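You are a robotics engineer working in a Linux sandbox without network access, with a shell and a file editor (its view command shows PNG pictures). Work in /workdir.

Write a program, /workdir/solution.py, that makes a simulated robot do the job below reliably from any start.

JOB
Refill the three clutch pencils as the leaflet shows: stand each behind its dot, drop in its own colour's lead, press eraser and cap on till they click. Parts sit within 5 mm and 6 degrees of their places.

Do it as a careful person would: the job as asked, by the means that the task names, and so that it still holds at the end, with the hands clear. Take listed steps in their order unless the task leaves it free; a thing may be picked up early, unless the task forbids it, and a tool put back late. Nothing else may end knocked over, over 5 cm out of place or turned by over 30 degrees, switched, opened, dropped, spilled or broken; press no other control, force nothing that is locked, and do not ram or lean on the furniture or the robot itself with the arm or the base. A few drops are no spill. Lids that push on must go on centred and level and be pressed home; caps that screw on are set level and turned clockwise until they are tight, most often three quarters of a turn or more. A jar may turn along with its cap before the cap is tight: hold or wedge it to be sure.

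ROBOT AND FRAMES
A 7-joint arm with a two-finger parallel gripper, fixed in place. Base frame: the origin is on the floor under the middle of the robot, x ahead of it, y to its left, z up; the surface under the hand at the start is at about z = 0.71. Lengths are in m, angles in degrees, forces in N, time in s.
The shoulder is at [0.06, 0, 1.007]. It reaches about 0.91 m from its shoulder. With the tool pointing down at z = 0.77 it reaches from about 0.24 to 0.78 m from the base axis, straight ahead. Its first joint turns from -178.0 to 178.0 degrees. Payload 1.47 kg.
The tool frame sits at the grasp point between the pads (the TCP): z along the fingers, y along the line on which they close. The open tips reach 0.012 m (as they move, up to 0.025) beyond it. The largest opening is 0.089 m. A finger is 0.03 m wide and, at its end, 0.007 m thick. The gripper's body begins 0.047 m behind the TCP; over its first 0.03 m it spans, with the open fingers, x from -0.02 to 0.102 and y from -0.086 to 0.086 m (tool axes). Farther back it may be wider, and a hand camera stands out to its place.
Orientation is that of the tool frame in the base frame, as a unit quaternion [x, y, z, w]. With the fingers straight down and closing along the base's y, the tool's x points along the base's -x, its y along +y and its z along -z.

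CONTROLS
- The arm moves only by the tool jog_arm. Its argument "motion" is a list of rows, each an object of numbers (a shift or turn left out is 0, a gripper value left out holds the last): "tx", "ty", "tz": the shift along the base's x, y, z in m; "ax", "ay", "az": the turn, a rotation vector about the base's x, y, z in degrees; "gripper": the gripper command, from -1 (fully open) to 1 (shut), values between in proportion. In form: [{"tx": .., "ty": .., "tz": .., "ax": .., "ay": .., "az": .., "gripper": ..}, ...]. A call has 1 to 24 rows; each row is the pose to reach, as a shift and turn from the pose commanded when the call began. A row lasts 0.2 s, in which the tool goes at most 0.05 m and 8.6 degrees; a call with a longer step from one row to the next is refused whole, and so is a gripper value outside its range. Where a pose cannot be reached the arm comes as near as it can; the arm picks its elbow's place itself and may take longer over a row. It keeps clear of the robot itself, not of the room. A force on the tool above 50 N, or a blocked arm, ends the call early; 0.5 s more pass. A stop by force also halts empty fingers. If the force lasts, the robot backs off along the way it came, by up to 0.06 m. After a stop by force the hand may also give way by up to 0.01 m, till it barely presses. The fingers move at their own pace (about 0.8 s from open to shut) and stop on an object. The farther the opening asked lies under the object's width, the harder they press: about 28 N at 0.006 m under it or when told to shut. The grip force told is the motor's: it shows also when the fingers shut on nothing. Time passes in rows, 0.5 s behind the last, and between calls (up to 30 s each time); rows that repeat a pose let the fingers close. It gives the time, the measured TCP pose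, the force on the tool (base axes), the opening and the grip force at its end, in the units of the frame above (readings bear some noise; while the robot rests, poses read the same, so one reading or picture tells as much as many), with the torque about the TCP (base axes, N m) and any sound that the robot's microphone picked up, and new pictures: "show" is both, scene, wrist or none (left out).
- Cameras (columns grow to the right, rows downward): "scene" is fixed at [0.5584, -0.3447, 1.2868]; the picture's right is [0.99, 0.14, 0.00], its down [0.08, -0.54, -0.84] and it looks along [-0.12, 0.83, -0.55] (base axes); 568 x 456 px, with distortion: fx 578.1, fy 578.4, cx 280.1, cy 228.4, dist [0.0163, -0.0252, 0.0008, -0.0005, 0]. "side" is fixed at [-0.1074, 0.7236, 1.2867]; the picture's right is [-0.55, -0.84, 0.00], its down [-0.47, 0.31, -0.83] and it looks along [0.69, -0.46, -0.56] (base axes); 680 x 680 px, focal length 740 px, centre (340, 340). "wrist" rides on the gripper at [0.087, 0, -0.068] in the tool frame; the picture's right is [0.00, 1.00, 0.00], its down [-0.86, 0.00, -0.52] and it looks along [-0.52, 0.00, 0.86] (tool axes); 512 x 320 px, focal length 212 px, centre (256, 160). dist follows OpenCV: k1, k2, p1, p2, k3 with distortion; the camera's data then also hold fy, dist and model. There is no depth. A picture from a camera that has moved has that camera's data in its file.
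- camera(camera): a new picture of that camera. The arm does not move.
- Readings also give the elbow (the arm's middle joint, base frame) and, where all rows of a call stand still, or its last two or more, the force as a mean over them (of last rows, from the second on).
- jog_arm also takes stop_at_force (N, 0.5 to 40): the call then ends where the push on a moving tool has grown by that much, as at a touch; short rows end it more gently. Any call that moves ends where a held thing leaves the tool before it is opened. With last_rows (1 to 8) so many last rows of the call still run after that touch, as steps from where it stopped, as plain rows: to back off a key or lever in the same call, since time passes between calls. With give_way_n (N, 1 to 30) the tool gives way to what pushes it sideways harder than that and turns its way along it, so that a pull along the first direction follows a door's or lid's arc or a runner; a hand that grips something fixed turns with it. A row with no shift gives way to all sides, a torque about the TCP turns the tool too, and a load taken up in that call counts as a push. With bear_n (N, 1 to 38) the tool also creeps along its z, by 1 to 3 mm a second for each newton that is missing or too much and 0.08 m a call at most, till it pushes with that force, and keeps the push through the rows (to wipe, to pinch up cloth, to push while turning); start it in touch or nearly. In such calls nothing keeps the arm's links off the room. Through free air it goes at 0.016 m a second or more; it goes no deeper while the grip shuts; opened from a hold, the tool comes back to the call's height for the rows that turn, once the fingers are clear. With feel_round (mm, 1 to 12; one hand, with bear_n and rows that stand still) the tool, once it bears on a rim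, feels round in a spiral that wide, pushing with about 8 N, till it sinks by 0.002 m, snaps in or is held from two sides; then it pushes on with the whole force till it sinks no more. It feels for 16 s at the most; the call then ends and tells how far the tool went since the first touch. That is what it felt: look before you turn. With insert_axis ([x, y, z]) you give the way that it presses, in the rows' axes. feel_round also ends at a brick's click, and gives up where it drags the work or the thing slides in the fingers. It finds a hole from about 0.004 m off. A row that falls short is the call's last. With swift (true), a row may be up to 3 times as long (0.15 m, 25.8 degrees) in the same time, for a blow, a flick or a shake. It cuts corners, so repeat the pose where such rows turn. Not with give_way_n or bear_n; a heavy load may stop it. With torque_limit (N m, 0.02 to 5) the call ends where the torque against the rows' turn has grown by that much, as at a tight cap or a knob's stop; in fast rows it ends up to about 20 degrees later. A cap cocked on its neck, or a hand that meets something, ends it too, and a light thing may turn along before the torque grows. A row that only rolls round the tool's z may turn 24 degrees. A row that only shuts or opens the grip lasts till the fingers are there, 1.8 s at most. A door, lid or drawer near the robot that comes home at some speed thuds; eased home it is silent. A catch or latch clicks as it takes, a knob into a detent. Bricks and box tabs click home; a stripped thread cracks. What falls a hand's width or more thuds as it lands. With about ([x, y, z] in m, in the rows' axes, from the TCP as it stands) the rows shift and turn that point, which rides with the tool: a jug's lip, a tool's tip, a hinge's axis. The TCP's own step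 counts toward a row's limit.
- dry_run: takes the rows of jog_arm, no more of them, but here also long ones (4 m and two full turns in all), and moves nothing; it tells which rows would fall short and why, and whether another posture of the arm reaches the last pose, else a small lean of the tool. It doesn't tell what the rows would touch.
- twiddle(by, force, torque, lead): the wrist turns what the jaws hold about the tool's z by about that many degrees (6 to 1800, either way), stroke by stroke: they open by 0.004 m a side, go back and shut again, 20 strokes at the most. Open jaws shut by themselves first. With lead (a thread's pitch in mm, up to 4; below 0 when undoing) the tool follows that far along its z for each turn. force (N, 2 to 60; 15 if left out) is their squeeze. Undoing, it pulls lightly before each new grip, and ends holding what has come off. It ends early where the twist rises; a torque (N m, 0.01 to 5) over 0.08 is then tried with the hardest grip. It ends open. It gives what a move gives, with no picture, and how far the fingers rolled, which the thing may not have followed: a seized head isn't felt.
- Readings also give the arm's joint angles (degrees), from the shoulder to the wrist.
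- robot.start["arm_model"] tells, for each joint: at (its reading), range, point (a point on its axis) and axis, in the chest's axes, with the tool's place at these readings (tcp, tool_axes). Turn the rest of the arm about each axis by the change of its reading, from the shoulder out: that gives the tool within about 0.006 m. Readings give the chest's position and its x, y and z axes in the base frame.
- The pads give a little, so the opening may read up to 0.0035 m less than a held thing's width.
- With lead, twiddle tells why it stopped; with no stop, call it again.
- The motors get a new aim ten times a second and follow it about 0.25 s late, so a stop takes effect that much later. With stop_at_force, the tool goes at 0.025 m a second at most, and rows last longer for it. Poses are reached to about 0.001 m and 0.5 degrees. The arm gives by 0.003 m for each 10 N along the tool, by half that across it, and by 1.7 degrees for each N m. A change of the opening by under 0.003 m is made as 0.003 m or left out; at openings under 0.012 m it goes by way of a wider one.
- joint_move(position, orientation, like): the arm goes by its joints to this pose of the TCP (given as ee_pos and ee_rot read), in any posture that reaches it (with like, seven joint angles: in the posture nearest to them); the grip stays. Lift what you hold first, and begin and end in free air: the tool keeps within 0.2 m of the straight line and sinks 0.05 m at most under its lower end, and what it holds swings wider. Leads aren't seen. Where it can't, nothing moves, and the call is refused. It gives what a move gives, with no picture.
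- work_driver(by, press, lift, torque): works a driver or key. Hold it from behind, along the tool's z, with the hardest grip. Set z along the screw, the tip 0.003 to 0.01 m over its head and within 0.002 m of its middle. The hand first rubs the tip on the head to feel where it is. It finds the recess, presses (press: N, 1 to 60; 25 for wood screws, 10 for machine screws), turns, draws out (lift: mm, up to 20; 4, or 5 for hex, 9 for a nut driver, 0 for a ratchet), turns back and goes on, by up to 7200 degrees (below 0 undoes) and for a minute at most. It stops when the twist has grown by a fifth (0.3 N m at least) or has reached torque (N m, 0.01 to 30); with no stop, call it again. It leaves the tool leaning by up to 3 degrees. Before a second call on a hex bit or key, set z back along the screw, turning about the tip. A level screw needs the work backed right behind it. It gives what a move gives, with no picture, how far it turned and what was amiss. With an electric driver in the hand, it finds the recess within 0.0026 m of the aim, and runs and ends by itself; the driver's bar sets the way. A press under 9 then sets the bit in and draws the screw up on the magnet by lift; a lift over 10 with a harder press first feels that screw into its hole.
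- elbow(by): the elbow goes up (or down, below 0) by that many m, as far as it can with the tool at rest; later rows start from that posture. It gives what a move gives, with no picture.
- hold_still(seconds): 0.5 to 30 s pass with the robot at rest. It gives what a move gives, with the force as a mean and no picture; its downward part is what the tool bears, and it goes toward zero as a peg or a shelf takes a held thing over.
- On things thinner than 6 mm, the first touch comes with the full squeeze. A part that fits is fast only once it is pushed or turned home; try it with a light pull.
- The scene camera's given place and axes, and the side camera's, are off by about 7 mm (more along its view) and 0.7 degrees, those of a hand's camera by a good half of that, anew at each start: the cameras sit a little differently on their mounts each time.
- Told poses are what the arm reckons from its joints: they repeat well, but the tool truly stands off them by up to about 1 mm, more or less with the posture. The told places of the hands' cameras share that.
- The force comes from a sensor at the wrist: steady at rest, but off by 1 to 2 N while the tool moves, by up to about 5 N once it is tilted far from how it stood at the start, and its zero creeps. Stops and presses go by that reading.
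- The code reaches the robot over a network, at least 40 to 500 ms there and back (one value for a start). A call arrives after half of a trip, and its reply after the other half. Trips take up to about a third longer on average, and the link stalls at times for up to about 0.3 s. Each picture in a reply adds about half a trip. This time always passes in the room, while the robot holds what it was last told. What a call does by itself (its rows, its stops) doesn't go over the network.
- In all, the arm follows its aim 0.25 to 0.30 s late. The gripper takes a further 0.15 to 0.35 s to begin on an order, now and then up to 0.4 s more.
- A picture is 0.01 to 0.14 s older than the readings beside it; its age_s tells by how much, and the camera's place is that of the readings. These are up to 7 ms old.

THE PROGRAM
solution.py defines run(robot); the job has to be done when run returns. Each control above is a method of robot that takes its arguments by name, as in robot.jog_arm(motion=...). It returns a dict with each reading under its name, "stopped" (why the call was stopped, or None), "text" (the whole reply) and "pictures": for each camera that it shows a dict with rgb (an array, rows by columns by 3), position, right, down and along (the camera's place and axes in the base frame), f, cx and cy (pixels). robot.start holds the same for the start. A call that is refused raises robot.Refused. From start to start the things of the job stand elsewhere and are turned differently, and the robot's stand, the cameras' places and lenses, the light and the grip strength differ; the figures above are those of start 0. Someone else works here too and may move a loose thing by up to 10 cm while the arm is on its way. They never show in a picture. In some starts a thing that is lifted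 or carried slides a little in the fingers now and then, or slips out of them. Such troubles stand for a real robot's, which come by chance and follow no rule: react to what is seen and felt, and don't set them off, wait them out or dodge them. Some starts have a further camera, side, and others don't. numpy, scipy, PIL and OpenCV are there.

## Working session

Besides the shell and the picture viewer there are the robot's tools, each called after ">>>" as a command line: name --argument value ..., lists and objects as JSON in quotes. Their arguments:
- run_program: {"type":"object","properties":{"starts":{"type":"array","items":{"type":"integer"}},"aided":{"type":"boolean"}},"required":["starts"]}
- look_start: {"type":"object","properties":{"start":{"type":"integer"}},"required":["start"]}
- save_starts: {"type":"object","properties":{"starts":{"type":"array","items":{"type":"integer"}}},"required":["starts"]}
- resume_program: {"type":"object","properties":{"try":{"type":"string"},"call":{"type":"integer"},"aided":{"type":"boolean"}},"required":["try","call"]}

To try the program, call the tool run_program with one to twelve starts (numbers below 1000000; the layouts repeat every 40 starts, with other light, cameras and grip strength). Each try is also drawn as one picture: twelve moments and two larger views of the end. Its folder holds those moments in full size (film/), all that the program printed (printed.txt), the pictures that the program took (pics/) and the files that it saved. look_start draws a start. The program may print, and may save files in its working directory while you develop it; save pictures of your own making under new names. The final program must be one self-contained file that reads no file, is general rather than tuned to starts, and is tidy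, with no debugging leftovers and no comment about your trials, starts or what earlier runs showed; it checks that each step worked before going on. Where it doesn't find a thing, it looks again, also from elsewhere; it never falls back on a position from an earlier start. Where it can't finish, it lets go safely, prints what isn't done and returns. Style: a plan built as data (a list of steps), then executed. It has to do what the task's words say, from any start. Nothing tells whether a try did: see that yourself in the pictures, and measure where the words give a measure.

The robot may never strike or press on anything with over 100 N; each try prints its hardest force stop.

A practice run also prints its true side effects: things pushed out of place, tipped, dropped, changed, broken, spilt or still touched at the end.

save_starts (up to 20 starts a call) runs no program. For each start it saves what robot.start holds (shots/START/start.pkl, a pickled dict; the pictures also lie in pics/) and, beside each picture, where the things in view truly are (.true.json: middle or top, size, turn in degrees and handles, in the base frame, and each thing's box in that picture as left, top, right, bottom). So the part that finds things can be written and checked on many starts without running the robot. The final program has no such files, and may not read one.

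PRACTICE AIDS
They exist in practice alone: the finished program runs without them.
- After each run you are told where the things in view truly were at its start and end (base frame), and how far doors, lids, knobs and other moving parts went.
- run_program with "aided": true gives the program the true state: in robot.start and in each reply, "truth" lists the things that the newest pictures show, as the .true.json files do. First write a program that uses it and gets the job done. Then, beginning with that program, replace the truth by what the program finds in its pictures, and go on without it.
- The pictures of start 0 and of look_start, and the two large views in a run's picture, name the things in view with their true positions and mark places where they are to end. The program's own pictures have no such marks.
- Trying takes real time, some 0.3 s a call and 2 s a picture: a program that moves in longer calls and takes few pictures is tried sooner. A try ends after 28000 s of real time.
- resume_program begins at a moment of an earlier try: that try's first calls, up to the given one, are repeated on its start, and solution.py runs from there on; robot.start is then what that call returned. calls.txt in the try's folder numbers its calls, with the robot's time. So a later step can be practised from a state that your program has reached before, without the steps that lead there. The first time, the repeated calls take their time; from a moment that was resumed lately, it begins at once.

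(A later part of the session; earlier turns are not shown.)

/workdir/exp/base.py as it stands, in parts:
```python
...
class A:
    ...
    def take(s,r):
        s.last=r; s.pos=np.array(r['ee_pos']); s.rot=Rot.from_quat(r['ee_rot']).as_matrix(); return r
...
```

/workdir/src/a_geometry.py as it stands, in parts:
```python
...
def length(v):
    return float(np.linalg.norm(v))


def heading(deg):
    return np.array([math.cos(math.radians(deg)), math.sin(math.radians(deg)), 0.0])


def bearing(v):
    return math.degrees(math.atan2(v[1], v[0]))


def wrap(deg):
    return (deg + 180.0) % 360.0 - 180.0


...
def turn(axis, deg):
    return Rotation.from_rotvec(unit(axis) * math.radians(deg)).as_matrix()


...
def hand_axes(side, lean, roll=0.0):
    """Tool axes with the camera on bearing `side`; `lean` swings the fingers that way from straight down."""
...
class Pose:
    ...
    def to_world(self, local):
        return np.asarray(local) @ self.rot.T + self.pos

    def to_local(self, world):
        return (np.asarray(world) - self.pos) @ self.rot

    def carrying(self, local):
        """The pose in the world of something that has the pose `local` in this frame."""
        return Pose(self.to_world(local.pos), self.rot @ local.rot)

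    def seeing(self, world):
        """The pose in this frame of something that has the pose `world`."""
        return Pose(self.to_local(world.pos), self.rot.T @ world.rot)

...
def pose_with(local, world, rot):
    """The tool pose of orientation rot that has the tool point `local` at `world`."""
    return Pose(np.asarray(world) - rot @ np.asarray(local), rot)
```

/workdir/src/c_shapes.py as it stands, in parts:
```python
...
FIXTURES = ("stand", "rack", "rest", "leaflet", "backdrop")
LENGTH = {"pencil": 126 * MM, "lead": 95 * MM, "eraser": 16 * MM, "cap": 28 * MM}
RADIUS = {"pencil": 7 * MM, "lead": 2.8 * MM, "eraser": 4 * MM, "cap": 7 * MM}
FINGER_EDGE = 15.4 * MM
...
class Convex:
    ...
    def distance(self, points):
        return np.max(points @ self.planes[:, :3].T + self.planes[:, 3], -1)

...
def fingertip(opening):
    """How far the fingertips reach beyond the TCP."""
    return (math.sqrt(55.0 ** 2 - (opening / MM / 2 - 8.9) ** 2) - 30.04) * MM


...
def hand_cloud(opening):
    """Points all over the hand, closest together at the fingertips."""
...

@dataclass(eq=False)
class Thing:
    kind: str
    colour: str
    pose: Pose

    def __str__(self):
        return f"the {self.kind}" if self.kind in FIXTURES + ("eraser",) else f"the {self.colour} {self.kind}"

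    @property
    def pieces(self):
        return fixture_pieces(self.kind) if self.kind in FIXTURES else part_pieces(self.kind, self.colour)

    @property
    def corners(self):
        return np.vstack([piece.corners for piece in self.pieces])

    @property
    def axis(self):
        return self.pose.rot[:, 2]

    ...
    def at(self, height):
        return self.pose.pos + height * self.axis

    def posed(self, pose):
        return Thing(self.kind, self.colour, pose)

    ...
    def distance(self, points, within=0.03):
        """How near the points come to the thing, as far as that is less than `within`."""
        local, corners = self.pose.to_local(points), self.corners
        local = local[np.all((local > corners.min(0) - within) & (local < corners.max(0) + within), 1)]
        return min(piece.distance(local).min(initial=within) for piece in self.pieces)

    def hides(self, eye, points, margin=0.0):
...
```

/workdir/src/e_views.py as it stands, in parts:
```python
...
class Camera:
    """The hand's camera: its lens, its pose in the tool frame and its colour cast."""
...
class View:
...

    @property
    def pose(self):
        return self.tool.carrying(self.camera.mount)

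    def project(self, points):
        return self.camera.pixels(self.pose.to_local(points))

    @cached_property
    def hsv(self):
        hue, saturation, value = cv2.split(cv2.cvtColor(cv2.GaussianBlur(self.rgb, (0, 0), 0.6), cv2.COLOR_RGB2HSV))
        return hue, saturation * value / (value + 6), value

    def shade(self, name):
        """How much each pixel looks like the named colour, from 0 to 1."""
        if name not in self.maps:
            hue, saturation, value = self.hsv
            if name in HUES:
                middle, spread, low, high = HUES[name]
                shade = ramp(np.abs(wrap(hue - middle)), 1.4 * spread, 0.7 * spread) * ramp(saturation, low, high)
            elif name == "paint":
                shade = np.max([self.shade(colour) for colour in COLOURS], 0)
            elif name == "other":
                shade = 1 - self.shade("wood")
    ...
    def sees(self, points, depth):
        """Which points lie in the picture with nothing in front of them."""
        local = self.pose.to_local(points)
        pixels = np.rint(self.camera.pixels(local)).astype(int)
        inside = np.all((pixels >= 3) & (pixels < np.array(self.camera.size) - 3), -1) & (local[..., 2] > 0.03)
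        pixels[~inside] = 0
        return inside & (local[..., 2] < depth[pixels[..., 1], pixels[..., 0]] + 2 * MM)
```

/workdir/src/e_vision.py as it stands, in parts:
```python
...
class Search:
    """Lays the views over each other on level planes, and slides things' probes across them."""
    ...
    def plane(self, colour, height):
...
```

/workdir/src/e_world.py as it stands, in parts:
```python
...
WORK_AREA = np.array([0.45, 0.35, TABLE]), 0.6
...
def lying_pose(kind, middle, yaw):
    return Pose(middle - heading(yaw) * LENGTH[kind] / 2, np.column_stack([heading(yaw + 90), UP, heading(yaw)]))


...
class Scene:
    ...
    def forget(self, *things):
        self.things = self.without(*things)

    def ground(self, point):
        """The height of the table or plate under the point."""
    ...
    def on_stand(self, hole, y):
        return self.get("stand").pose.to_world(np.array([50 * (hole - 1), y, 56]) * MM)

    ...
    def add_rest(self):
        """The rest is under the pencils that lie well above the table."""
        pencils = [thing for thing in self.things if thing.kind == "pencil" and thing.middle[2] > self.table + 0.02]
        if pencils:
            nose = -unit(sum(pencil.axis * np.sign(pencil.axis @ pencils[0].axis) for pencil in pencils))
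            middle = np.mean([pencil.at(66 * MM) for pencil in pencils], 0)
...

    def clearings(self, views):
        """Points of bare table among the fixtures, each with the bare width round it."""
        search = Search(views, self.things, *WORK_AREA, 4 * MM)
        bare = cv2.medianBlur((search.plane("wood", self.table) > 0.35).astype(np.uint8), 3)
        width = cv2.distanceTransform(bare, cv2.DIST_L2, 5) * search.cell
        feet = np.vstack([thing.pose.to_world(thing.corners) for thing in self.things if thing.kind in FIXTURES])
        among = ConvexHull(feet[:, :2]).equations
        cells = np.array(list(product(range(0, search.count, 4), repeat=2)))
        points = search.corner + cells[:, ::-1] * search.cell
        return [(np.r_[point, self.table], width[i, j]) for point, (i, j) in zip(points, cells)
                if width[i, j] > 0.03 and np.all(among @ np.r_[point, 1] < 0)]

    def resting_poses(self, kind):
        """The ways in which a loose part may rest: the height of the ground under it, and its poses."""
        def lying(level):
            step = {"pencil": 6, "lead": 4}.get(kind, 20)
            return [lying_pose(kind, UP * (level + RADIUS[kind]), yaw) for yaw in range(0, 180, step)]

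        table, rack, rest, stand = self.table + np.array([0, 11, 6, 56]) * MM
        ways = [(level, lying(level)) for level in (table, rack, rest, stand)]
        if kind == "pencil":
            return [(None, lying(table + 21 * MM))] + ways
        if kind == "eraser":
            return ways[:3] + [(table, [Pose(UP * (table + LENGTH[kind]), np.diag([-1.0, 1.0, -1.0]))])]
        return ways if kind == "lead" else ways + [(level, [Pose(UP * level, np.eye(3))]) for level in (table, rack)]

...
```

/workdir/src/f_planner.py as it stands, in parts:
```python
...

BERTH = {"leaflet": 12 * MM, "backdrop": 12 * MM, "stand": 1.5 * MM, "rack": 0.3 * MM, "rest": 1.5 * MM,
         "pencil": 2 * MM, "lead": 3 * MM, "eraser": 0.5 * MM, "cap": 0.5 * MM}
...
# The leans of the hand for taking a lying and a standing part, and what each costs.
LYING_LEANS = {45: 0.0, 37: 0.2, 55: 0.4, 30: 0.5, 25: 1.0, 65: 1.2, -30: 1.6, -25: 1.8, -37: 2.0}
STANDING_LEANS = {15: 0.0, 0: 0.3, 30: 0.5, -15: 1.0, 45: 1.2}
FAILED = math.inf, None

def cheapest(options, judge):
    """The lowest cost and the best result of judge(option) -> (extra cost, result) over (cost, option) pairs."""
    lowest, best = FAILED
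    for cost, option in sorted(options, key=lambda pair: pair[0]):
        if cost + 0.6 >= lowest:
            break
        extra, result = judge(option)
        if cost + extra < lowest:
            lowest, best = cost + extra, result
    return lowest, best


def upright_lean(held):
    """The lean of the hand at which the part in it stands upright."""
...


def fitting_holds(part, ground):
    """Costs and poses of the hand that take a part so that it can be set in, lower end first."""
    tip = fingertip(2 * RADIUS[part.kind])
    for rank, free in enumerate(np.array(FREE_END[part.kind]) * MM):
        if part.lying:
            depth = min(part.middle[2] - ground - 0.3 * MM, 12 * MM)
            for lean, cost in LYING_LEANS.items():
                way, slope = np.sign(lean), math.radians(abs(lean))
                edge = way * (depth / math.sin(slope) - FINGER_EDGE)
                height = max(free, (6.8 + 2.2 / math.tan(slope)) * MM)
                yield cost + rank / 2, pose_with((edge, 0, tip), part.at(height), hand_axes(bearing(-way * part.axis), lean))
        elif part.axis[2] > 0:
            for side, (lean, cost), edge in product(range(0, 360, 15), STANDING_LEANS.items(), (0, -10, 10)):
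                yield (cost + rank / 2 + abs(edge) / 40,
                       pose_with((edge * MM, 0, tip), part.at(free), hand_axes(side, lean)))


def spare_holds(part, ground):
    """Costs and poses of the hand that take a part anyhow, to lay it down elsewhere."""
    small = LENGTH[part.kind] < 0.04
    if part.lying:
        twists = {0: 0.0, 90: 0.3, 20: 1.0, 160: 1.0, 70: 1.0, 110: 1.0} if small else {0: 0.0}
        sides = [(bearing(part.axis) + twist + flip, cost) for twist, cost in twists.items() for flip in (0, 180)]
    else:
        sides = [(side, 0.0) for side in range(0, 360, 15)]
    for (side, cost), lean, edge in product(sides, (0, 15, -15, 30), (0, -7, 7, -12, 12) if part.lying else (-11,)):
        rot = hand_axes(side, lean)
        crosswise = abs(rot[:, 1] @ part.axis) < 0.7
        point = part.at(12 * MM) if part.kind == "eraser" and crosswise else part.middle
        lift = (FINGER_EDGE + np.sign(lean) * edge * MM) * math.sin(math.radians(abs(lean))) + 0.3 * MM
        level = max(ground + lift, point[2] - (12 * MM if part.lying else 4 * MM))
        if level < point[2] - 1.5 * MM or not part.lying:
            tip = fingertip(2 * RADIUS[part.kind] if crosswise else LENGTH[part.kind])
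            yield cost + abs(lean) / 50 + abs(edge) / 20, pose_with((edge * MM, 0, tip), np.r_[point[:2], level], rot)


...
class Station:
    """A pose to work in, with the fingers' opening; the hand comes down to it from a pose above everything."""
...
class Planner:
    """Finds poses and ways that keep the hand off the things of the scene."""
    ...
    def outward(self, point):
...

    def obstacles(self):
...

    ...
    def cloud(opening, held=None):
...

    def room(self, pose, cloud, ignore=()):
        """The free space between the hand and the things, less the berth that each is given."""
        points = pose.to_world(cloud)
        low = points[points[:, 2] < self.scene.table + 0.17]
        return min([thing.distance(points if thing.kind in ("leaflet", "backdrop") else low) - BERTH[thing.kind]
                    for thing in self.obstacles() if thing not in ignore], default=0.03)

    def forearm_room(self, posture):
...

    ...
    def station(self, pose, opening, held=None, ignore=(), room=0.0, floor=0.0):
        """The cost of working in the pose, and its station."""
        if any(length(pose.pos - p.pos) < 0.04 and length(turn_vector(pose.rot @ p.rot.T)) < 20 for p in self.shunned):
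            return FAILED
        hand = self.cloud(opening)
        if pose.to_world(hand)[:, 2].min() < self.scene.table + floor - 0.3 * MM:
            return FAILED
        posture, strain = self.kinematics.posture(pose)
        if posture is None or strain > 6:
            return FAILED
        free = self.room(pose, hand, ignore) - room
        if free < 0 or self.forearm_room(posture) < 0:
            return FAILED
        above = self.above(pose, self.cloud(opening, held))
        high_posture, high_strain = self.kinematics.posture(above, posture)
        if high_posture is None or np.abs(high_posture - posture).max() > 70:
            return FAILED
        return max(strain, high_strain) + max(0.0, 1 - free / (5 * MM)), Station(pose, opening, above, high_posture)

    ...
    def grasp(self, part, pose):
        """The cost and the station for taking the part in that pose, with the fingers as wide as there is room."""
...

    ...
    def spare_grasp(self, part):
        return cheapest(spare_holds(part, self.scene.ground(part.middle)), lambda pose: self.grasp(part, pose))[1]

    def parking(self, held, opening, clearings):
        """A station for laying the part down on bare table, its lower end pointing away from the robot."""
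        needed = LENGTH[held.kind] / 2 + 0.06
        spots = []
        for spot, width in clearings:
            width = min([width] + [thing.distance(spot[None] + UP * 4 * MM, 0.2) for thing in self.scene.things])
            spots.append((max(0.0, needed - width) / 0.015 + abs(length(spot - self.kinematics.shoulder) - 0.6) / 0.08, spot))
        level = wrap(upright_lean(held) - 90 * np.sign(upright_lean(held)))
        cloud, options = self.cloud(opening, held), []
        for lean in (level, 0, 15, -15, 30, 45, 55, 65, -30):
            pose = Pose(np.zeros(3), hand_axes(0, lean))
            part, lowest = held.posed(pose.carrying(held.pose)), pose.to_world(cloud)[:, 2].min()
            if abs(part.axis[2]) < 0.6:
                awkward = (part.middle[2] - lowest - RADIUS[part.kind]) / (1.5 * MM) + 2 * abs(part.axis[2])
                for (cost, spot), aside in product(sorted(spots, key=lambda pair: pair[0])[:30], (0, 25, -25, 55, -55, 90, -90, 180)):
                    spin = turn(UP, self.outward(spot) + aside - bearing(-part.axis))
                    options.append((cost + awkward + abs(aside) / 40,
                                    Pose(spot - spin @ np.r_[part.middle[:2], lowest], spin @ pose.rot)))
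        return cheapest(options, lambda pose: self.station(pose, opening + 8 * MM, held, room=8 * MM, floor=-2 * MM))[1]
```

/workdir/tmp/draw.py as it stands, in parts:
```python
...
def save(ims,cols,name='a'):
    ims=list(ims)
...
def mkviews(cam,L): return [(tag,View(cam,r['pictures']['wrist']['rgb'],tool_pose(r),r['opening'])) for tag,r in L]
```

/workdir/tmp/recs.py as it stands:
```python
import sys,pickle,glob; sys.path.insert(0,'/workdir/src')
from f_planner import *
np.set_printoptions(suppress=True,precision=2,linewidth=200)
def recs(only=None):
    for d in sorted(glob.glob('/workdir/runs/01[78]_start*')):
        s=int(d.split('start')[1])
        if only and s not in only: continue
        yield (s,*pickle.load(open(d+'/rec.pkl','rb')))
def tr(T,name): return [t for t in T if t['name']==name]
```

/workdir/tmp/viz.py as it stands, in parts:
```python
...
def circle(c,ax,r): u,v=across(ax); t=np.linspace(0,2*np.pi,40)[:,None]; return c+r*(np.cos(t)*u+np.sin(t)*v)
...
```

```bash
cd /workdir; python3 - <<'E'
p='src/f_planner.py'; s=open(p).read()
s=s.replace('BERTH = {"leaflet": 12 * MM,','BERTH = {"leaflet": 3 * MM,')
s=s.replace('LYING_LEANS = {45: 0.0, 37: 0.2, 55: 0.4, 30: 0.5, 25: 1.0, 65: 1.2, -30: 1.6, -25: 1.8, -37: 2.0}','LYING_LEANS = {45: 0.0, 37: 0.2, 55: 0.4, 30: 0.5, 26: 1.0, 65: 1.2, 18: 2.0, -30: 1.6, -26: 1.8, -37: 2.0, -18: 2.2, -10: 2.6}')
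a=s.index("                edge = way * (depth"); b=s.index("        elif part.axis[2] > 0:")
s=s[:a]+'''                run = min(depth / math.sin(slope), 2 * FINGER_EDGE)
                outlet = way * (run - FINGER_EDGE), 0, tip - (depth - run * math.sin(slope)) / math.cos(slope)
                height = max(free, (6.8 + 2.2 / math.tan(slope)) * MM)
                if height < LENGTH[part.kind] - 4.5 * MM:
                    yield cost + rank / 2, pose_with(outlet, part.at(height), hand_axes(bearing(-way * part.axis), lean))
'''+s[b:]
a=s.index("def spare_holds"); b=s.index("@dataclass\nclass Station")
s=s[:a]+'''def spare_holds(part, ground, sides, outward):
    """Costs and poses of the hand that take a part anyhow, to lay it down elsewhere."""
    tilts = [(0, 0), (0, 4), (0, 8), (0, 12), (12, 0), (-12, 0), (25, 0), (-25, 0), (40, 0)]
    for side, (lean, tilt) in product(sides, tilts):
        rot = turn(heading(outward - 90), tilt) @ hand_axes(side, lean)
        skew = math.degrees(math.asin(min(abs(rot[:, 1] @ part.axis), 1.0)))
        if not part.lying:
            contacts = np.array([part.middle - UP * (LENGTH[part.kind] / 2 - 4 * MM)])
        elif skew > 45:
            contacts = np.array([part.at(0), part.top])
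        else:
            contacts = np.array([part.at(12.5 * MM) if part.kind == "eraser" else part.middle])
        width = LENGTH[part.kind] if skew > 45 else 2 * RADIUS[part.kind]
        middle, tip = contacts.mean(0), fingertip(width)
        corners = np.array(list(product((-FINGER_EDGE, FINGER_EDGE), np.array([-1, 1]) * (width / 2 + 10 * MM), [tip])))
        for edge in np.array((0, -6, 6, -9, 9, -11, 11, -12.5, 12.5, -14, 14) if part.lying else (-11,)) * MM:
            pose = pose_with((edge, 0, tip), middle, rot)
            pose.pos += rot[:, 2] * min((pose.to_world(corners)[:, 2].min() - ground - 0.3 * MM) / -rot[2, 2], 12 * MM)
            local = pose.to_local(contacts)
            margin = min(FINGER_EDGE - np.abs(local[:, 0]).max(), tip - local[:, 2].max())
            if margin > 0.3 * MM:
                yield 3 * math.exp(-margin / (1.5 * MM)) + min(skew, 90 - skew) / 25 + abs(lean) / 40 + tilt / 15, pose


'''+s[b:]
s=s.replace('''        return cheapest(spare_holds(part, self.scene.ground(part.middle)), lambda pose: self.grasp(part, pose))[1]''','''        """The best station for taking the part across or along itself, or along the edge of a fixture beside it."""
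        if not part.lying:
            sides = range(0, 360, 15)
        elif LENGTH[part.kind] > 0.04:
            sides = bearing(part.axis) + np.array([0, 180])
        else:
            beside = [thing for thing in self.scene.things if thing.kind in FIXTURES and thing.distance(part.middle[None]) < 0.025]
            lines = [part.axis] + [thing.pose.rot[:, 0] for thing in beside]
            sides = [bearing(line) + twist for line in lines for twist in (0, 90, 180, 270)]
        holds = spare_holds(part, self.scene.ground(part.middle), sides, self.outward(part.middle))
        return cheapest(holds, lambda pose: self.grasp(part, pose))[1]''')
s=s.replace('''        posture, strain = self.kinematics.posture(pose)
        if posture is None or strain > 6:
            return FAILED
        free = self.room(pose, hand, ignore) - room
        if free < 0 or self.forearm_room(posture) < 0:
            return FAILED
''','''        free = self.room(pose, hand, ignore) - room
        if free < 0:
            return FAILED
        posture, strain = self.kinematics.posture(pose)
        if posture is None or strain > 6 or self.forearm_room(posture) < 0:
            return FAILED
''')
s=s.replace("return max(strain, high_strain) + max(0.0, 1 - free / (5 * MM)), Station(pose, opening, above, high_posture)","return max(strain, high_strain) + 3 * math.exp(-free / (1.5 * MM)), Station(pose, opening, above, high_posture)")
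s=s.replace('''        points = pose.to_world(cloud)
        low = points[points[:, 2] < self.scene.table + 0.17]
        return min([thing.distance(points if thing.kind in ("leaflet", "backdrop") else low) - BERTH[thing.kind]
                    for thing in self.obstacles() if thing not in ignore], default=0.03)
''','''        points = pose.to_world(cloud)
        return min([thing.distance(points[points[:, 2] < thing.pose.pos[2] + thing.bounds[1, 2] + 0.03]) - BERTH[thing.kind]
                    for thing in self.obstacles() if thing not in ignore], default=0.03)
''')
open(p,'w').write(s)
p='src/c_shapes.py'; s=open(p).read()
s=s.replace('''    @property
    def corners(self):
        return np.vstack([piece.corners for piece in self.pieces])
''','''    @cached_property
    def corners(self):
        return np.vstack([piece.corners for piece in self.pieces])

    @cached_property
    def bounds(self):
        return np.array([self.corners.min(0), self.corners.max(0)])
''')
s=s.replace('''        local, corners = self.pose.to_local(points), self.corners
        local = local[np.all((local > corners.min(0) - within) & (local < corners.max(0) + within), 1)]
        return min(piece.distance(local).min(initial=within) for piece in self.pieces)
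''','''        local = self.pose.to_local(points)
        for axis, (low, high) in enumerate(self.bounds.T):
            local = local[(local[:, axis] > low - within) & (local[:, axis] < high + within)]
        return min(piece.distance(local).min(initial=within) for piece in self.pieces) if len(local) else within
''')
open(p,'w').write(s)
E
cd tmp; python3 - <<'E'
import pickle,sys
sys.path.insert(0,'../src')
from f_planner import *
print(len(hand_cloud(0.02)))
E
python3 p1.py | grep -v "lead"
```

```text
5356
41 True ('pink', 'blue', 'green') 190 0.083
   pencil - lean -55 op 29 set 0.6 0.4s | - lean -55 op 29 set 0.6 0.4s | - lean -53 op 29 set 0.6 0.6s
   eraser ^ lean -0 op 22 set 0.0 1.1s | SPARE NONE | SPARE NONE
   cap - lean 79 op 28 set 0.6 0.4s | ^ lean 15 op 28 set 0.4 0.1s | ^ lean 13 op 28 set 0.1 0.2s
43 True ('pink', 'blue', 'green') 152 0.085
   pencil - lean -54 op 29 set 0.5 0.3s | - lean -54 op 29 set 0.5 0.4s | - lean -55 op 29 set 0.6 0.4s
   eraser SPARE- lean -60 op 22 set 0.1 0.4s | ^ lean 1 op 22 set 0.6 1.1s | ^ lean -1 op 22 set 0.0 1.0s
   cap ^ lean 15 op 29 set 0.4 0.1s | ^ lean 14 op 29 set 0.5 0.1s | SPARE- lean -60 op 28 set 0.1 2.6s
40 True ('pink', 'blue', 'green') 142 0.085
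   pencil - lean -55 op 29 set 0.6 0.2s | - lean -54 op 29 set 0.6 0.2s | - lean -55 op 29 set 0.6 0.5s
   eraser SPARE NONE | ^ lean -0 op 22 set 0.0 0.9s | SPARE NONE
   cap - lean -60 op 28 set 0.2 0.4s | ^ lean 14 op 28 set 0.0 0.0s | - lean 81 op 28 set 0.3 0.3s
42 True ('pink', 'blue', 'green') 192 0.074
   pencil - lean 81 op 29 set 0.4 0.5s | - lean -61 op 29 set 0.3 0.4s | - lean -53 op 29 set 0.6 0.5s
   eraser SPARE- lean -60 op 22 set 0.1 4.0s | - lean 60 op 22 set 0.5 0.2s | SPARE- lean -60 op 22 set 0.4 2.1s
   cap ^ lean 15 op 29 set 0.0 0.0s | SPARE- lean -59 op 28 set 0.1 3.9s | ^ lean 16 op 28 set 0.0 0.0s
44 True ('pink', 'blue', 'green') 211 0.090
   pencil - lean -55 op 29 set 0.6 0.2s | - lean -54 op 29 set 0.5 0.4s | - lean -54 op 29 set 0.5 0.4s
   eraser ^ lean -0 op 22 set 0.6 2.7s | SPARE NONE | SPARE- lean -60 op 22 set 0.0 2.6s
   cap ^ lean 15 op 28 set 0.4 0.1s | ^ lean 16 op 28 set 0.4 0.1s | - lean 80 op 28 set 0.7 0.5s
46 True ('pink', 'blue', 'green') 171 0.076
   pencil - lean -61 op 29 set 0.2 0.3s | - lean -54 op 29 set 0.6 0.4s | - lean -54 op 29 set 0.6 0.4s
   eraser - lean -45 op 22 set 0.2 0.1s | - lean -52 op 22 set 0.3 0.1s | SPARE- lean -60 op 22 set 0.4 0.7s
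   cap SPARE- lean -60 op 28 set 0.5 3.5s | ^ lean 15 op 29 set 0.0 0.0s | ^ lean 16 op 28 set 0.0 0.0s
47 True ('pink', 'blue', 'green') 193 0.077
   pencil - lean -56 op 29 set 0.6 0.5s | - lean -55 op 29 set 0.6 0.3s | - lean -55 op 29 set 0.6 0.5s
   eraser SPARE NONE | - lean 64 op 12 set 0.4 0.2s | SPARE NONE
   cap ^ lean 16 op 28 set 0.5 0.0s | ^ lean 15 op 28 set 0.3 0.1s | ^ lean 15 op 28 set 0.1 0.0s
49 True ('pink', 'blue', 'green') 125 0.076
   pencil - lean -55 op 29 set 0.6 0.5s | - lean -54 op 29 set 0.6 0.4s | - lean -55 op 29 set 0.6 0.3s
   eraser SPARE- lean -60 op 22 set 0.4 2.0s | - lean -60 op 22 set 0.3 0.1s | SPARE- lean -59 op 22 set 0.1 5.2s
   cap ^ lean 15 op 28 set 0.0 0.0s | ^ lean 15 op 28 set 0.0 0.0s | SPARE- lean -60 op 28 set 0.1 3.1s
51 True ('pink', 'blue', 'green') 221 0.098
   pencil - lean -56 op 29 set 0.6 0.3s | - lean -56 op 29 set 0.6 0.5s | - lean -53 op 29 set 0.5 0.3s
   eraser - lean 60 op 22 set 0.6 0.2s | - lean 60 op 22 set 0.4 0.3s | SPARE NONE
   cap ^ lean 14 op 29 set 0.2 0.1s | ^ lean 15 op 28 set 0.5 0.2s | ^ lean 15 op 28 set 0.3 0.1s
52 True ('pink', 'blue', 'green') 128 0.067
   pencil - lean -55 op 29 set 0.5 0.3s | - lean -55 op 29 set 0.6 0.4s | - lean -53 op 29 set 0.5 0.6s
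   eraser - lean -60 op 22 set 0.5 0.4s | SPARE NONE | SPARE NONE
   cap - lean -45 op 28 set 0.1 1.3s | ^ lean 15 op 28 set 0.1 0.1s | ^ lean 14 op 29 set 0.3 0.3s
53 True ('pink', 'blue', 'green') 107 0.078
   pencil - lean -55 op 29 set 0.6 0.2s | - lean -55 op 29 set 0.6 0.6s | - lean -54 op 29 set 0.6 0.6s
   eraser - lean 52 op 22 set 0.4 0.5s | - lean -45 op 22 set 0.1 0.1s | SPARE- lean 64 op 22 set 0.5 2.6s
   cap ^ lean 14 op 28 set 0.0 0.1s | ^ lean 15 op 28 set 0.0 0.0s | - lean 81 op 28 set 0.6 0.4s
55 True ('pink', 'blue', 'green') 243 0.092
   pencil - lean 81 op 29 set 0.4 0.5s | - lean -62 op 29 set 0.2 0.4s | - lean -54 op 29 set 0.6 0.4s
   eraser SPARE- lean -61 op 22 set 0.1 1.0s | SPARE- lean -60 op 22 set 0.1 5.4s | - lean -45 op 22 set 0.6 0.0s
   cap - lean -71 op 18 set 0.2 0.5s | ^ lean 15 op 28 set 0.0 0.0s | ^ lean 15 op 28 set 0.0 0.0s
59 True ('pink', 'blue', 'green') 179 0.076
   pencil - lean -55 op 29 set 0.6 0.3s | - lean -55 op 29 set 0.6 0.3s | - lean -54 op 29 set 0.6 0.5s
   eraser SPARE NONE | SPARE NONE | SPARE NONE
   cap ^ lean 14 op 28 set 0.0 0.1s | SPARE- lean -73 op 28 set 0.1 3.1s | ^ lean 15 op 29 set 0.0 0.1s
73 True ('pink', 'blue', 'green') 70 0.052
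   pencil - lean 82 op 29 set 0.5 0.6s | - lean 74 op 29 set 0.4 0.6s | - lean -61 op 29 set 0.2 0.2s
   eraser SPARE- lean -60 op 22 set 0.1 3.7s | SPARE- lean -64 op 16 set 0.2 3.6s | SPARE- lean -64 op 22 set 0.1 3.7s
   cap ^ lean 15 op 28 set 0.0 0.0s | ^ lean 15 op 28 set 0.0 0.0s | ^ lean 16 op 28 set 0.0 0.0s
```

```bash
cd /workdir; cat > tmp/p2.py <<'E'
from draw import *
import time,collections
W=pickle.load(open('found.pkl','rb'))
def why(P,pose,opening,part):
    hand=P.cloud(opening)
    if pose.to_world(hand)[:,2].min()<P.scene.table-.0003: return 'table'
    pts=pose.to_world(hand)
    for t in P.obstacles():
        if t is not part and t.kind not in('lead','pencil') and t.distance(pts)-BERTH[t.kind]<0: 
            z=hand[[t.distance(p[None])<BERTH[t.kind] for p in pts[::7]][0:0] or slice(None)]
            return t.kind+('@tip' if t.distance(pts[hand[:,2]>-.0])-BERTH[t.kind]<0 else '@mid' if t.distance(pts[hand[:,2]>-.045])-BERTH[t.kind]<0 else '@body')
    q,st=P.kinematics.posture(pose)
    if q is None: return 'reach'
    if st>6: return 'strain'
    if P.forearm_room(q)<0: return 'forearm'
    return 'ok' if P.station(pose,opening,None,[part])[1] else 'above'
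def why(P,pose,opening,part):
    hand=P.cloud(opening)
    if pose.to_world(hand)[:,2].min()<P.scene.table-.0003: return 'table'
    pts=pose.to_world(hand)
    for t in P.obstacles():
        if t is not part and t.distance(pts)-BERTH[t.kind]<0: 
            return t.kind+('@tip' if t.distance(pts[hand[:,2]>-.0])-BERTH[t.kind]<0 else '@mid' if t.distance(pts[hand[:,2]>-.045])-BERTH[t.kind]<0 else '@body')
    q,st=P.kinematics.posture(pose)
    if q is None: return 'reach'
    if st>6: return 'strain'
    if P.forearm_room(q)<0: return 'forearm'
    return 'ok' if P.station(pose,opening,None,[part])[1] else 'above'
for s,st,L,T in recs(list(map(int,sys.argv[1:]))):
    S=W[s]; S.fitted=[]; S.add_rest(); P=Planner(st,S); S.things=[t for t in S.things if t.kind not in('lead','pencil')]
    for part in S.things:
        if part.kind in ('eraser',) and part.lying:
            g=S.ground(part.middle)
            if P.spare_grasp(part): continue
            sides=[bearing(l)+t for l in (part.axis,S.get('rack').pose.rot[:,0]) for t in (0,90,180,270)]
            r=dict(collections.Counter(why(P,p,2*np.abs(p.to_local(part.pose.to_world(part.corners))[:,1]).max()+.0045,part) for c,p in spare_holds(part,g,sides,P.outward(part.middle))))
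            loc=S.get('rack').pose.seeing(part.pose)
            print(s,part,'r %.2f'%(length((part.middle-P.kinematics.shoulder)[:2])),'rack',(part.posed(loc).middle*1000).round(),'%.0f'%bearing(loc.rot[:,2]),'leaf',(S.get('leaflet').pose.to_local(part.middle)*1000).round(),r)
E
cd tmp; python3 p2.py 41 40 44 47 51 52 59
```

```text
(no output)
```

```bash
cd /workdir; python3 - <<'E'
p='src/f_planner.py'; s=open(p).read()
a=s.index("            depth = min(part.middle[2] - ground - 0.3 * MM, 12 * MM)"); b=s.index("        elif part.axis[2] > 0:")
s=s[:a]+'''            for lean, cost in LYING_LEANS.items():
                way, slope = np.sign(lean), math.radians(abs(lean))
                height = max(free, (6.8 + 2.2 / math.tan(slope)) * MM)
                depth = min(part.at(height)[2] - ground - 0.3 * MM, 12 * MM)
                run = min(depth / math.sin(slope), 2 * FINGER_EDGE)
                outlet = way * (run - FINGER_EDGE), 0, tip - (depth - run * math.sin(slope)) / math.cos(slope)
                if height < LENGTH[part.kind] - 4.5 * MM:
                    yield cost + rank / 2, pose_with(outlet, part.at(height), hand_axes(bearing(-way * part.axis), lean))
'''+s[b:]
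open(p,'w').write(s)
E
cd tmp; python3 p1.py | grep  "eraser"
```

```text
   eraser ^ lean -0 op 22 set 0.0 1.1s | SPARE NONE | SPARE NONE
   eraser SPARE- lean -60 op 22 set 0.1 0.4s | ^ lean 1 op 22 set 0.6 1.2s | ^ lean -1 op 22 set 0.0 1.1s
   eraser SPARE NONE | ^ lean -0 op 22 set 0.0 1.0s | SPARE NONE
   eraser SPARE- lean -60 op 22 set 0.1 4.1s | - lean 60 op 22 set 0.5 0.2s | SPARE- lean -60 op 22 set 0.4 2.2s
   eraser ^ lean -0 op 22 set 0.6 2.8s | SPARE NONE | SPARE- lean -60 op 22 set 0.0 2.8s
   eraser - lean -45 op 22 set 0.2 0.1s | - lean -52 op 22 set 0.3 0.1s | SPARE- lean -60 op 22 set 0.4 0.9s
   eraser SPARE NONE | - lean 64 op 12 set 0.4 0.2s | SPARE NONE
   eraser SPARE- lean -60 op 22 set 0.4 2.2s | - lean -60 op 22 set 0.3 0.1s | SPARE- lean -59 op 22 set 0.1 5.3s
   eraser - lean 60 op 22 set 0.6 0.2s | - lean 60 op 22 set 0.4 0.3s | SPARE NONE
   eraser - lean -60 op 22 set 0.5 0.3s | SPARE NONE | SPARE NONE
   eraser - lean 52 op 22 set 0.4 0.6s | - lean -45 op 22 set 0.1 0.1s | SPARE- lean 64 op 22 set 0.5 2.9s
   eraser SPARE- lean -61 op 22 set 0.1 1.0s | SPARE- lean -60 op 22 set 0.1 5.3s | - lean -45 op 22 set 0.6 0.0s
   eraser SPARE NONE | SPARE NONE | SPARE NONE
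   eraser SPARE- lean -60 op 22 set 0.1 3.6s | SPARE- lean -64 op 16 set 0.2 3.6s | SPARE- lean -64 op 22 set 0.1 3.7s
```

```bash
cd /workdir/tmp; cat > p5.py <<'E'
from draw import *
import time,collections
CAL=pickle.load(open('cal.pkl','rb')); W=pickle.load(open('found.pkl','rb'))
exec(open('p2.py').read().split("def why")[2].split("for s,st")[0].join(["def why",""]))
for s,st,L,T in recs(list(map(int,sys.argv[1:]))):
    S=W[s]; S.fitted=[]; S.add_rest(); P=Planner(st,S); S.things=[t for t in S.things if t.kind not in('lead','pencil')]
    cam=Camera(st); cam.mount,cam.gains,sp=CAL[s]; V=mkviews(cam,L); C=S.clearings([v for t,v in V if t in('sweep','rack')])
    pens=[Thing('pencil',c,Pose(S.on_stand(h,4)-UP*.044,np.eye(3))) for h,c in enumerate(COLOURS)]; S.things+=pens
    for part in list(S.things):
        if part.kind in ('eraser',) and part.lying:
            g=P.spare_grasp(part)
            if not g: print(s,'no spare'); continue
            held=part.posed(g.pose.seeing(part.pose)); S.forget(part); k=P.parking(held,g.opening-.008,C)
            p2=held.posed(k.pose.carrying(held.pose))
            print(s,'held',held.middle*1000,held.axis,'parked',p2.middle*1000,p2.axis,'nose %.0f'%wrap(bearing(-p2.axis)-P.outward(p2.middle)),'leaf',(S.get('leaflet').pose.to_local(p2.middle)*1000).round(),dict(collections.Counter(why(P,p,.0125,p2) for c,p in fitting_holds(p2,S.table))))
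E
python3 p5.py 41 59 52
```

```text
41 held [-11.     0.    21.23] [-0.   -1.    0.01] parked [346.   486.   714.34] [-0.51 -0.86 -0.01] nose 0 leaf [-113. -173.    4.] {'stand@body': 7, 'pencil@body': 2}
41 held [12.5   0.   21.23] [ 0.12 -0.99 -0.01] parked [346.   486.   714.28] [-0.51 -0.86 -0.  ] nose 0 leaf [-113. -173.    4.] {'stand@body': 7, 'pencil@body': 2}
52 held [ 4.5  -0.   20.84] [-1.  0.  0.] parked [234.   646.   714.08] [-0.26 -0.97 -0.  ] nose 0 leaf [-278. -138.    4.] {'ok': 5, 'rest@body': 4}
52 held [11.   -0.   21.04] [-0.18 -0.98 -0.  ] parked [330. 518. 714.] [-0.46 -0.89  0.  ] nose 0 leaf [-119. -152.    4.] {'stand@body': 5, 'stand@mid': 2, 'pencil@body': 2}
52 held [-9.63  0.39 22.08] [-0.97 -0.09 -0.22] parked [330.   518.   714.05] [-0.46 -0.89 -0.  ] nose 0 leaf [-119. -152.    4.] {'stand@body': 5, 'stand@mid': 2, 'pencil@body': 2}
59 held [-9.    0.   21.16] [-0.39  0.92  0.01] parked [362.   502.   714.04] [-0.52 -0.86 -0.01] nose 0 leaf [-145. -175.    4.] {'stand@body': 4, 'pencil@body': 4, 'stand@mid': 1}
59 held [12.5   0.   21.26] [ 0.05 -1.    0.  ] parked [362.   502.   714.01] [-0.52 -0.86 -0.  ] nose 0 leaf [-145. -175.    4.] {'stand@body': 4, 'pencil@body': 4, 'stand@mid': 1}
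59 held [-12.5   -0.    21.15] [-0.11 -0.99 -0.  ] parked [362.   502.   713.97] [-0.52 -0.86  0.  ] nose 0 leaf [-145. -175.    4.] {'stand@body': 4, 'pencil@body': 4, 'stand@mid': 1}
```

```bash
cd /workdir/tmp; cat > p6.py <<'E'
from draw import *
CAL=pickle.load(open('cal.pkl','rb')); W=pickle.load(open('found.pkl','rb')); ims=[]
for s,st,L,T in recs():
    S=W[s]; S.fitted=[]; S.add_rest()
    cam=Camera(st); cam.mount,cam.gains,sp=CAL[s]; V=mkviews(cam,L); vs=[v for t,v in V if t in('sweep','rack')]
    se=Search(vs,S.things,*WORK_AREA,4*MM); pl=se.plane('wood',S.table)
    im=np.dstack([(pl*255).astype(np.uint8)]*3)
    for p,w in S.clearings(vs):
        j,i=((p[:2]-se.corner)/se.cell).round().astype(int); im[i,j]=(255,0,0) if w>.06 else (0,0,255)
    j,i=((np.array([.06,0])-se.corner)/se.cell).round().astype(int); cv2.circle(im,(int(j),int(i)),4,(0,255,0),-1)
    ims.append(im[::-1])
save(ims,5)
E
python3 p6.py
```

```text
(no output)
```

View /workdir/tmp/a.png

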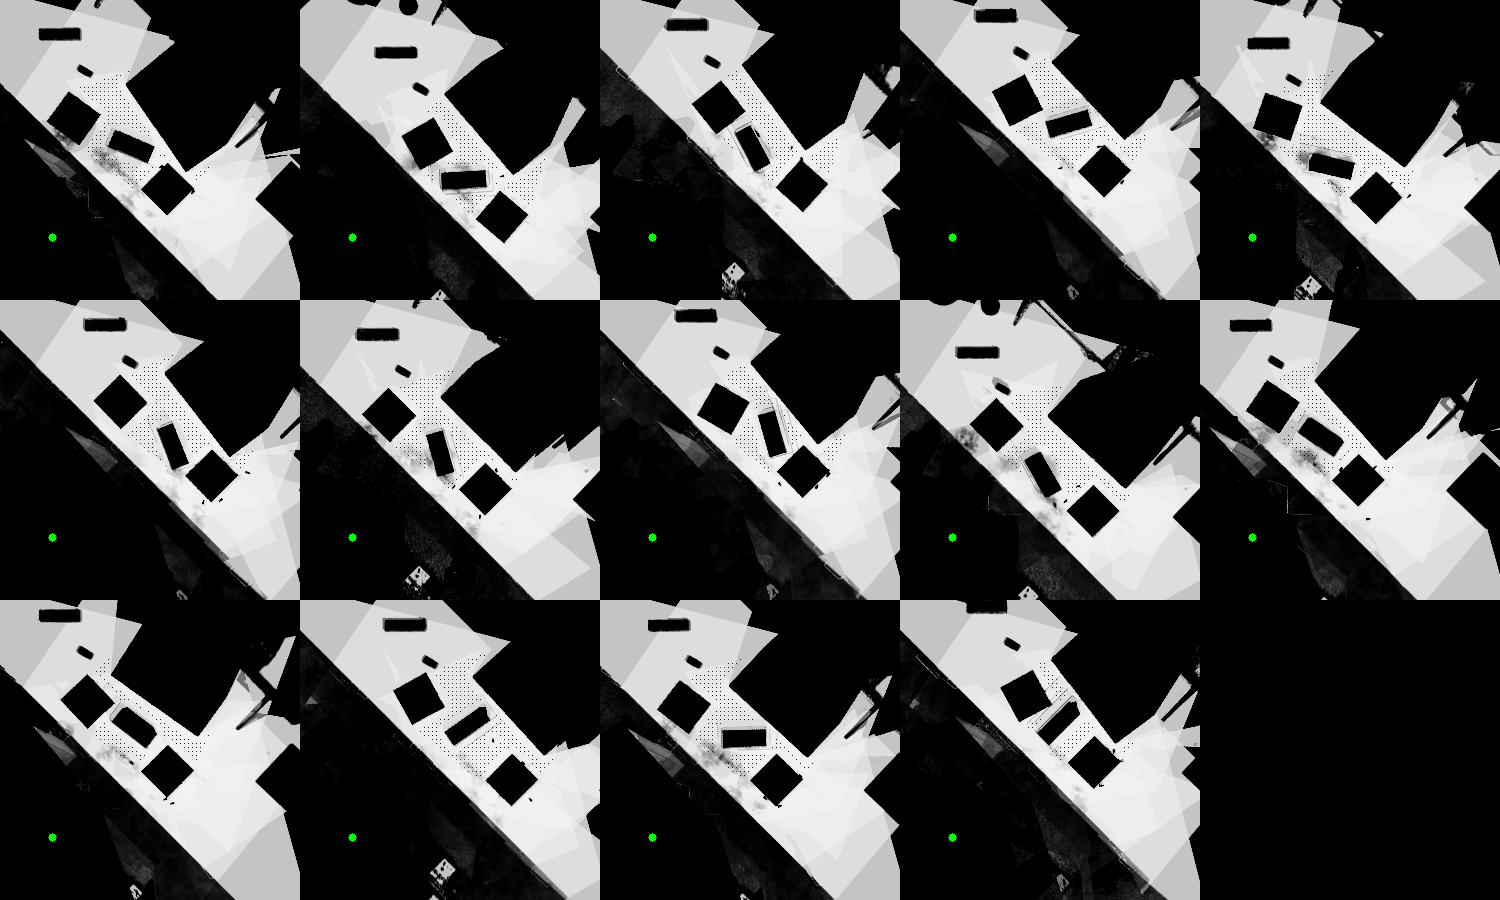

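```bash
cd /workdir; python3 - <<'E'
p='src/e_world.py'; s=open(p).read()
a=s.index("    def clearings("); b=s.index("    def resting_poses")
s=s[:a]+'''    def clearings(self, views):
        """Points of the table, each with its distance from the table's edge and from things that aren't of the job."""
        search = Search(views, self.things, *WORK_AREA, 4 * MM)
        known = cv2.medianBlur((search.plane("wood", self.table) > 0.3).astype(np.uint8), 3)
        for thing in self.things:
            foot = cv2.convexHull(((thing.pose.to_world(thing.corners)[:, :2] - search.corner) / search.cell).astype(np.int32))
            cv2.polylines(cv2.fillConvexPoly(known, foot, 1), [foot], True, 1, 6)
        width = cv2.distanceTransform(known, cv2.DIST_L2, 5) * search.cell
        return [(np.r_[search.corner + np.array([j, i]) * search.cell, self.table], width[i, j])
                for i, j in product(range(0, search.count, 6), repeat=2) if width[i, j] > 0.04]

'''+s[b:]
open(p,'w').write(s)
p='src/f_planner.py'; s=open(p).read()
a=s.index("    def parking(")
s=s[:a]+'''    def parking(self, held, opening, clearings):
        """A station for laying the part down on bare table, where it is easy to take."""
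        half, spots = LENGTH[held.kind] / 2, []
        for spot, width in clearings:
            free = min(thing.distance(spot[None] + UP * 4 * MM, 0.2) for thing in self.obstacles()) - half
            cost = max(0.0, 0.1 + half - width) / 0.02 + max(0.0, 0.055 - free) / 0.015
            if free > 0.015:
                spots.append((cost + abs(length((spot - self.kinematics.shoulder)[:2]) - 0.54) / 0.1, spot))
        spots = sorted(spots, key=lambda pair: pair[0])[:40]
        level = upright_lean(held) - 90 * np.sign(upright_lean(held))
        cloud, options = self.cloud(opening, held), []
        for lean in (level, 0, 12, -12, 25, -25, 40, 55, 65):
            pose = Pose(np.zeros(3), hand_axes(0, lean))
            part, lowest = held.posed(pose.carrying(held.pose)), pose.to_world(cloud)[:, 2].min()
            awkward = (part.middle[2] - lowest - RADIUS[part.kind]) / (1.5 * MM) + 2 * abs(part.axis[2])
            for (cost, spot), aside in product(spots if part.lying else (), (0, 30, -30, 60, -60, 90, -90, 180)):
                spin = turn(UP, self.outward(spot) + aside - bearing(-part.axis))
                options.append((cost + awkward + abs(aside) / 50, Pose(spot - spin @ np.r_[part.middle[:2], lowest], spin @ pose.rot)))

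        def judge(pose):
            cost, station = self.station(pose, opening + 8 * MM, held, room=8 * MM, floor=-2 * MM)
            if station:
                part = held.posed(pose.carrying(held.pose))
                laid = lying_pose(part.kind, np.r_[part.middle[:2], self.scene.table + RADIUS[part.kind]], bearing(part.axis))
                holds = [hold for hold in fitting_holds(part.posed(laid), self.scene.table) if hold[0] < 1]
                cost += min(cheapest(holds, lambda hold: self.station(hold, 0.03, room=10 * MM, floor=-MM))[0], 8)
            return cost, station

        return cheapest(options, judge, 1.2)[1]
'''
s=s.replace('''def cheapest(options, judge):
    """The lowest cost and the best result of judge(option) -> (extra cost, result) over (cost, option) pairs."""''','''def cheapest(options, judge, usual=0.6):
    """The lowest cost and the best result of judge(option) -> (extra cost, result) over (cost, option) pairs."""''')
s=s.replace("if cost + 0.6 >= lowest:","if cost + usual >= lowest:")
open(p,'w').write(s)
E
cd tmp; python3 p1.py | grep  "eraser\|cap"
```

```text
   eraser ^ lean -0 op 22 set 0.0 1.1s | SPARE- lean -60 op 22 set 0.1 1.7s | SPARE- lean -60 op 22 set 0.2 2.6s
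   cap - lean 79 op 28 set 0.5 0.5s | ^ lean 15 op 28 set 0.4 0.1s | ^ lean 13 op 28 set 0.1 0.3s
   eraser SPARE- lean -60 op 22 set 0.1 0.8s | ^ lean 1 op 22 set 0.6 1.1s | ^ lean -1 op 22 set 0.0 1.1s
   cap ^ lean 15 op 29 set 0.4 0.1s | ^ lean 14 op 29 set 0.5 0.1s | SPARE- lean -60 op 28 set 0.1 3.0s
   eraser SPARE- lean -53 op 22 set 0.4 4.0s | ^ lean -0 op 22 set 0.0 1.0s | SPARE- lean -53 op 22 set 0.5 0.6s
   cap - lean -60 op 28 set 0.2 0.5s | ^ lean 14 op 28 set 0.0 0.0s | - lean 81 op 28 set 0.4 0.4s
   eraser SPARE- lean -53 op 22 set 0.1 4.5s | - lean 60 op 22 set 0.5 0.2s | SPARE- lean -53 op 22 set 0.3 2.3s
   cap ^ lean 15 op 29 set 0.0 0.0s | SPARE- lean -59 op 28 set 0.1 3.8s | ^ lean 16 op 28 set 0.0 0.0s
   eraser ^ lean -0 op 22 set 0.6 2.6s | SPARE- lean -61 op 22 set 0.1 1.4s | SPARE- lean -60 op 22 set 0.0 2.7s
   cap ^ lean 15 op 28 set 0.4 0.2s | ^ lean 16 op 28 set 0.4 0.1s | - lean 80 op 28 set 0.7 0.6s
   eraser - lean -45 op 22 set 0.2 0.1s | - lean -52 op 22 set 0.3 0.1s | SPARE- lean -60 op 22 set 0.4 1.1s
   cap SPARE- lean -45 op 28 set 0.2 3.4s | ^ lean 15 op 29 set 0.0 0.0s | ^ lean 16 op 28 set 0.0 0.0s
   eraser SPARE- lean -53 op 22 set 0.0 2.3s | - lean 64 op 12 set 0.4 0.2s | SPARE- lean -53 op 22 set 0.1 4.0s
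   cap ^ lean 16 op 28 set 0.5 0.1s | ^ lean 15 op 28 set 0.3 0.1s | ^ lean 15 op 28 set 0.1 0.0s
   eraser SPARE- lean -45 op 22 set 0.3 2.2s | - lean -60 op 22 set 0.3 0.1s | SPARE- lean -45 op 22 set 0.1 5.7s
   cap ^ lean 15 op 28 set 0.0 0.0s | ^ lean 15 op 28 set 0.0 0.0s | SPARE- lean -45 op 28 set 0.1 3.2s
   eraser - lean 60 op 22 set 0.6 0.2s | - lean 60 op 22 set 0.4 0.3s | SPARE- lean -53 op 22 set 0.0 1.2s
   cap ^ lean 14 op 29 set 0.2 0.1s | ^ lean 15 op 28 set 0.5 0.2s | ^ lean 15 op 28 set 0.3 0.1s
   eraser - lean -60 op 22 set 0.5 0.4s | SPARE- lean -60 op 22 set 0.1 4.7s | SPARE- lean -52 op 22 set 0.1 5.1s
   cap - lean -45 op 28 set 0.1 1.5s | ^ lean 15 op 28 set 0.1 0.1s | ^ lean 14 op 29 set 0.4 0.3s
   eraser - lean 52 op 22 set 0.4 0.5s | - lean -45 op 22 set 0.1 0.1s | SPARE- lean -60 op 22 set 0.3 3.3s
   cap ^ lean 14 op 28 set 0.0 0.1s | ^ lean 15 op 28 set 0.0 0.0s | - lean 81 op 28 set 0.6 0.4s
   eraser SPARE- lean -61 op 22 set 0.1 1.2s | SPARE- lean -60 op 22 set 0.1 5.3s | - lean -45 op 22 set 0.6 0.0s
   cap - lean -52 op 22 set 0.1 0.5s | ^ lean 15 op 28 set 0.0 0.0s | ^ lean 15 op 28 set 0.0 0.0s
   eraser SPARE- lean -60 op 22 set 0.1 2.3s | SPARE- lean -60 op 22 set 0.1 2.5s | SPARE- lean -60 op 22 set 0.1 3.4s
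   cap ^ lean 14 op 28 set 0.0 0.2s | SPARE- lean -54 op 28 set 0.1 3.6s | ^ lean 15 op 29 set 0.0 0.1s
   eraser SPARE- lean -45 op 22 set 0.1 3.8s | SPARE- lean -53 op 22 set 0.1 3.7s | SPARE- lean -45 op 22 set 0.5 3.5s
   cap ^ lean 15 op 28 set 0.0 0.0s | ^ lean 15 op 28 set 0.0 0.0s | ^ lean 16 op 28 set 0.0 0.0s
```

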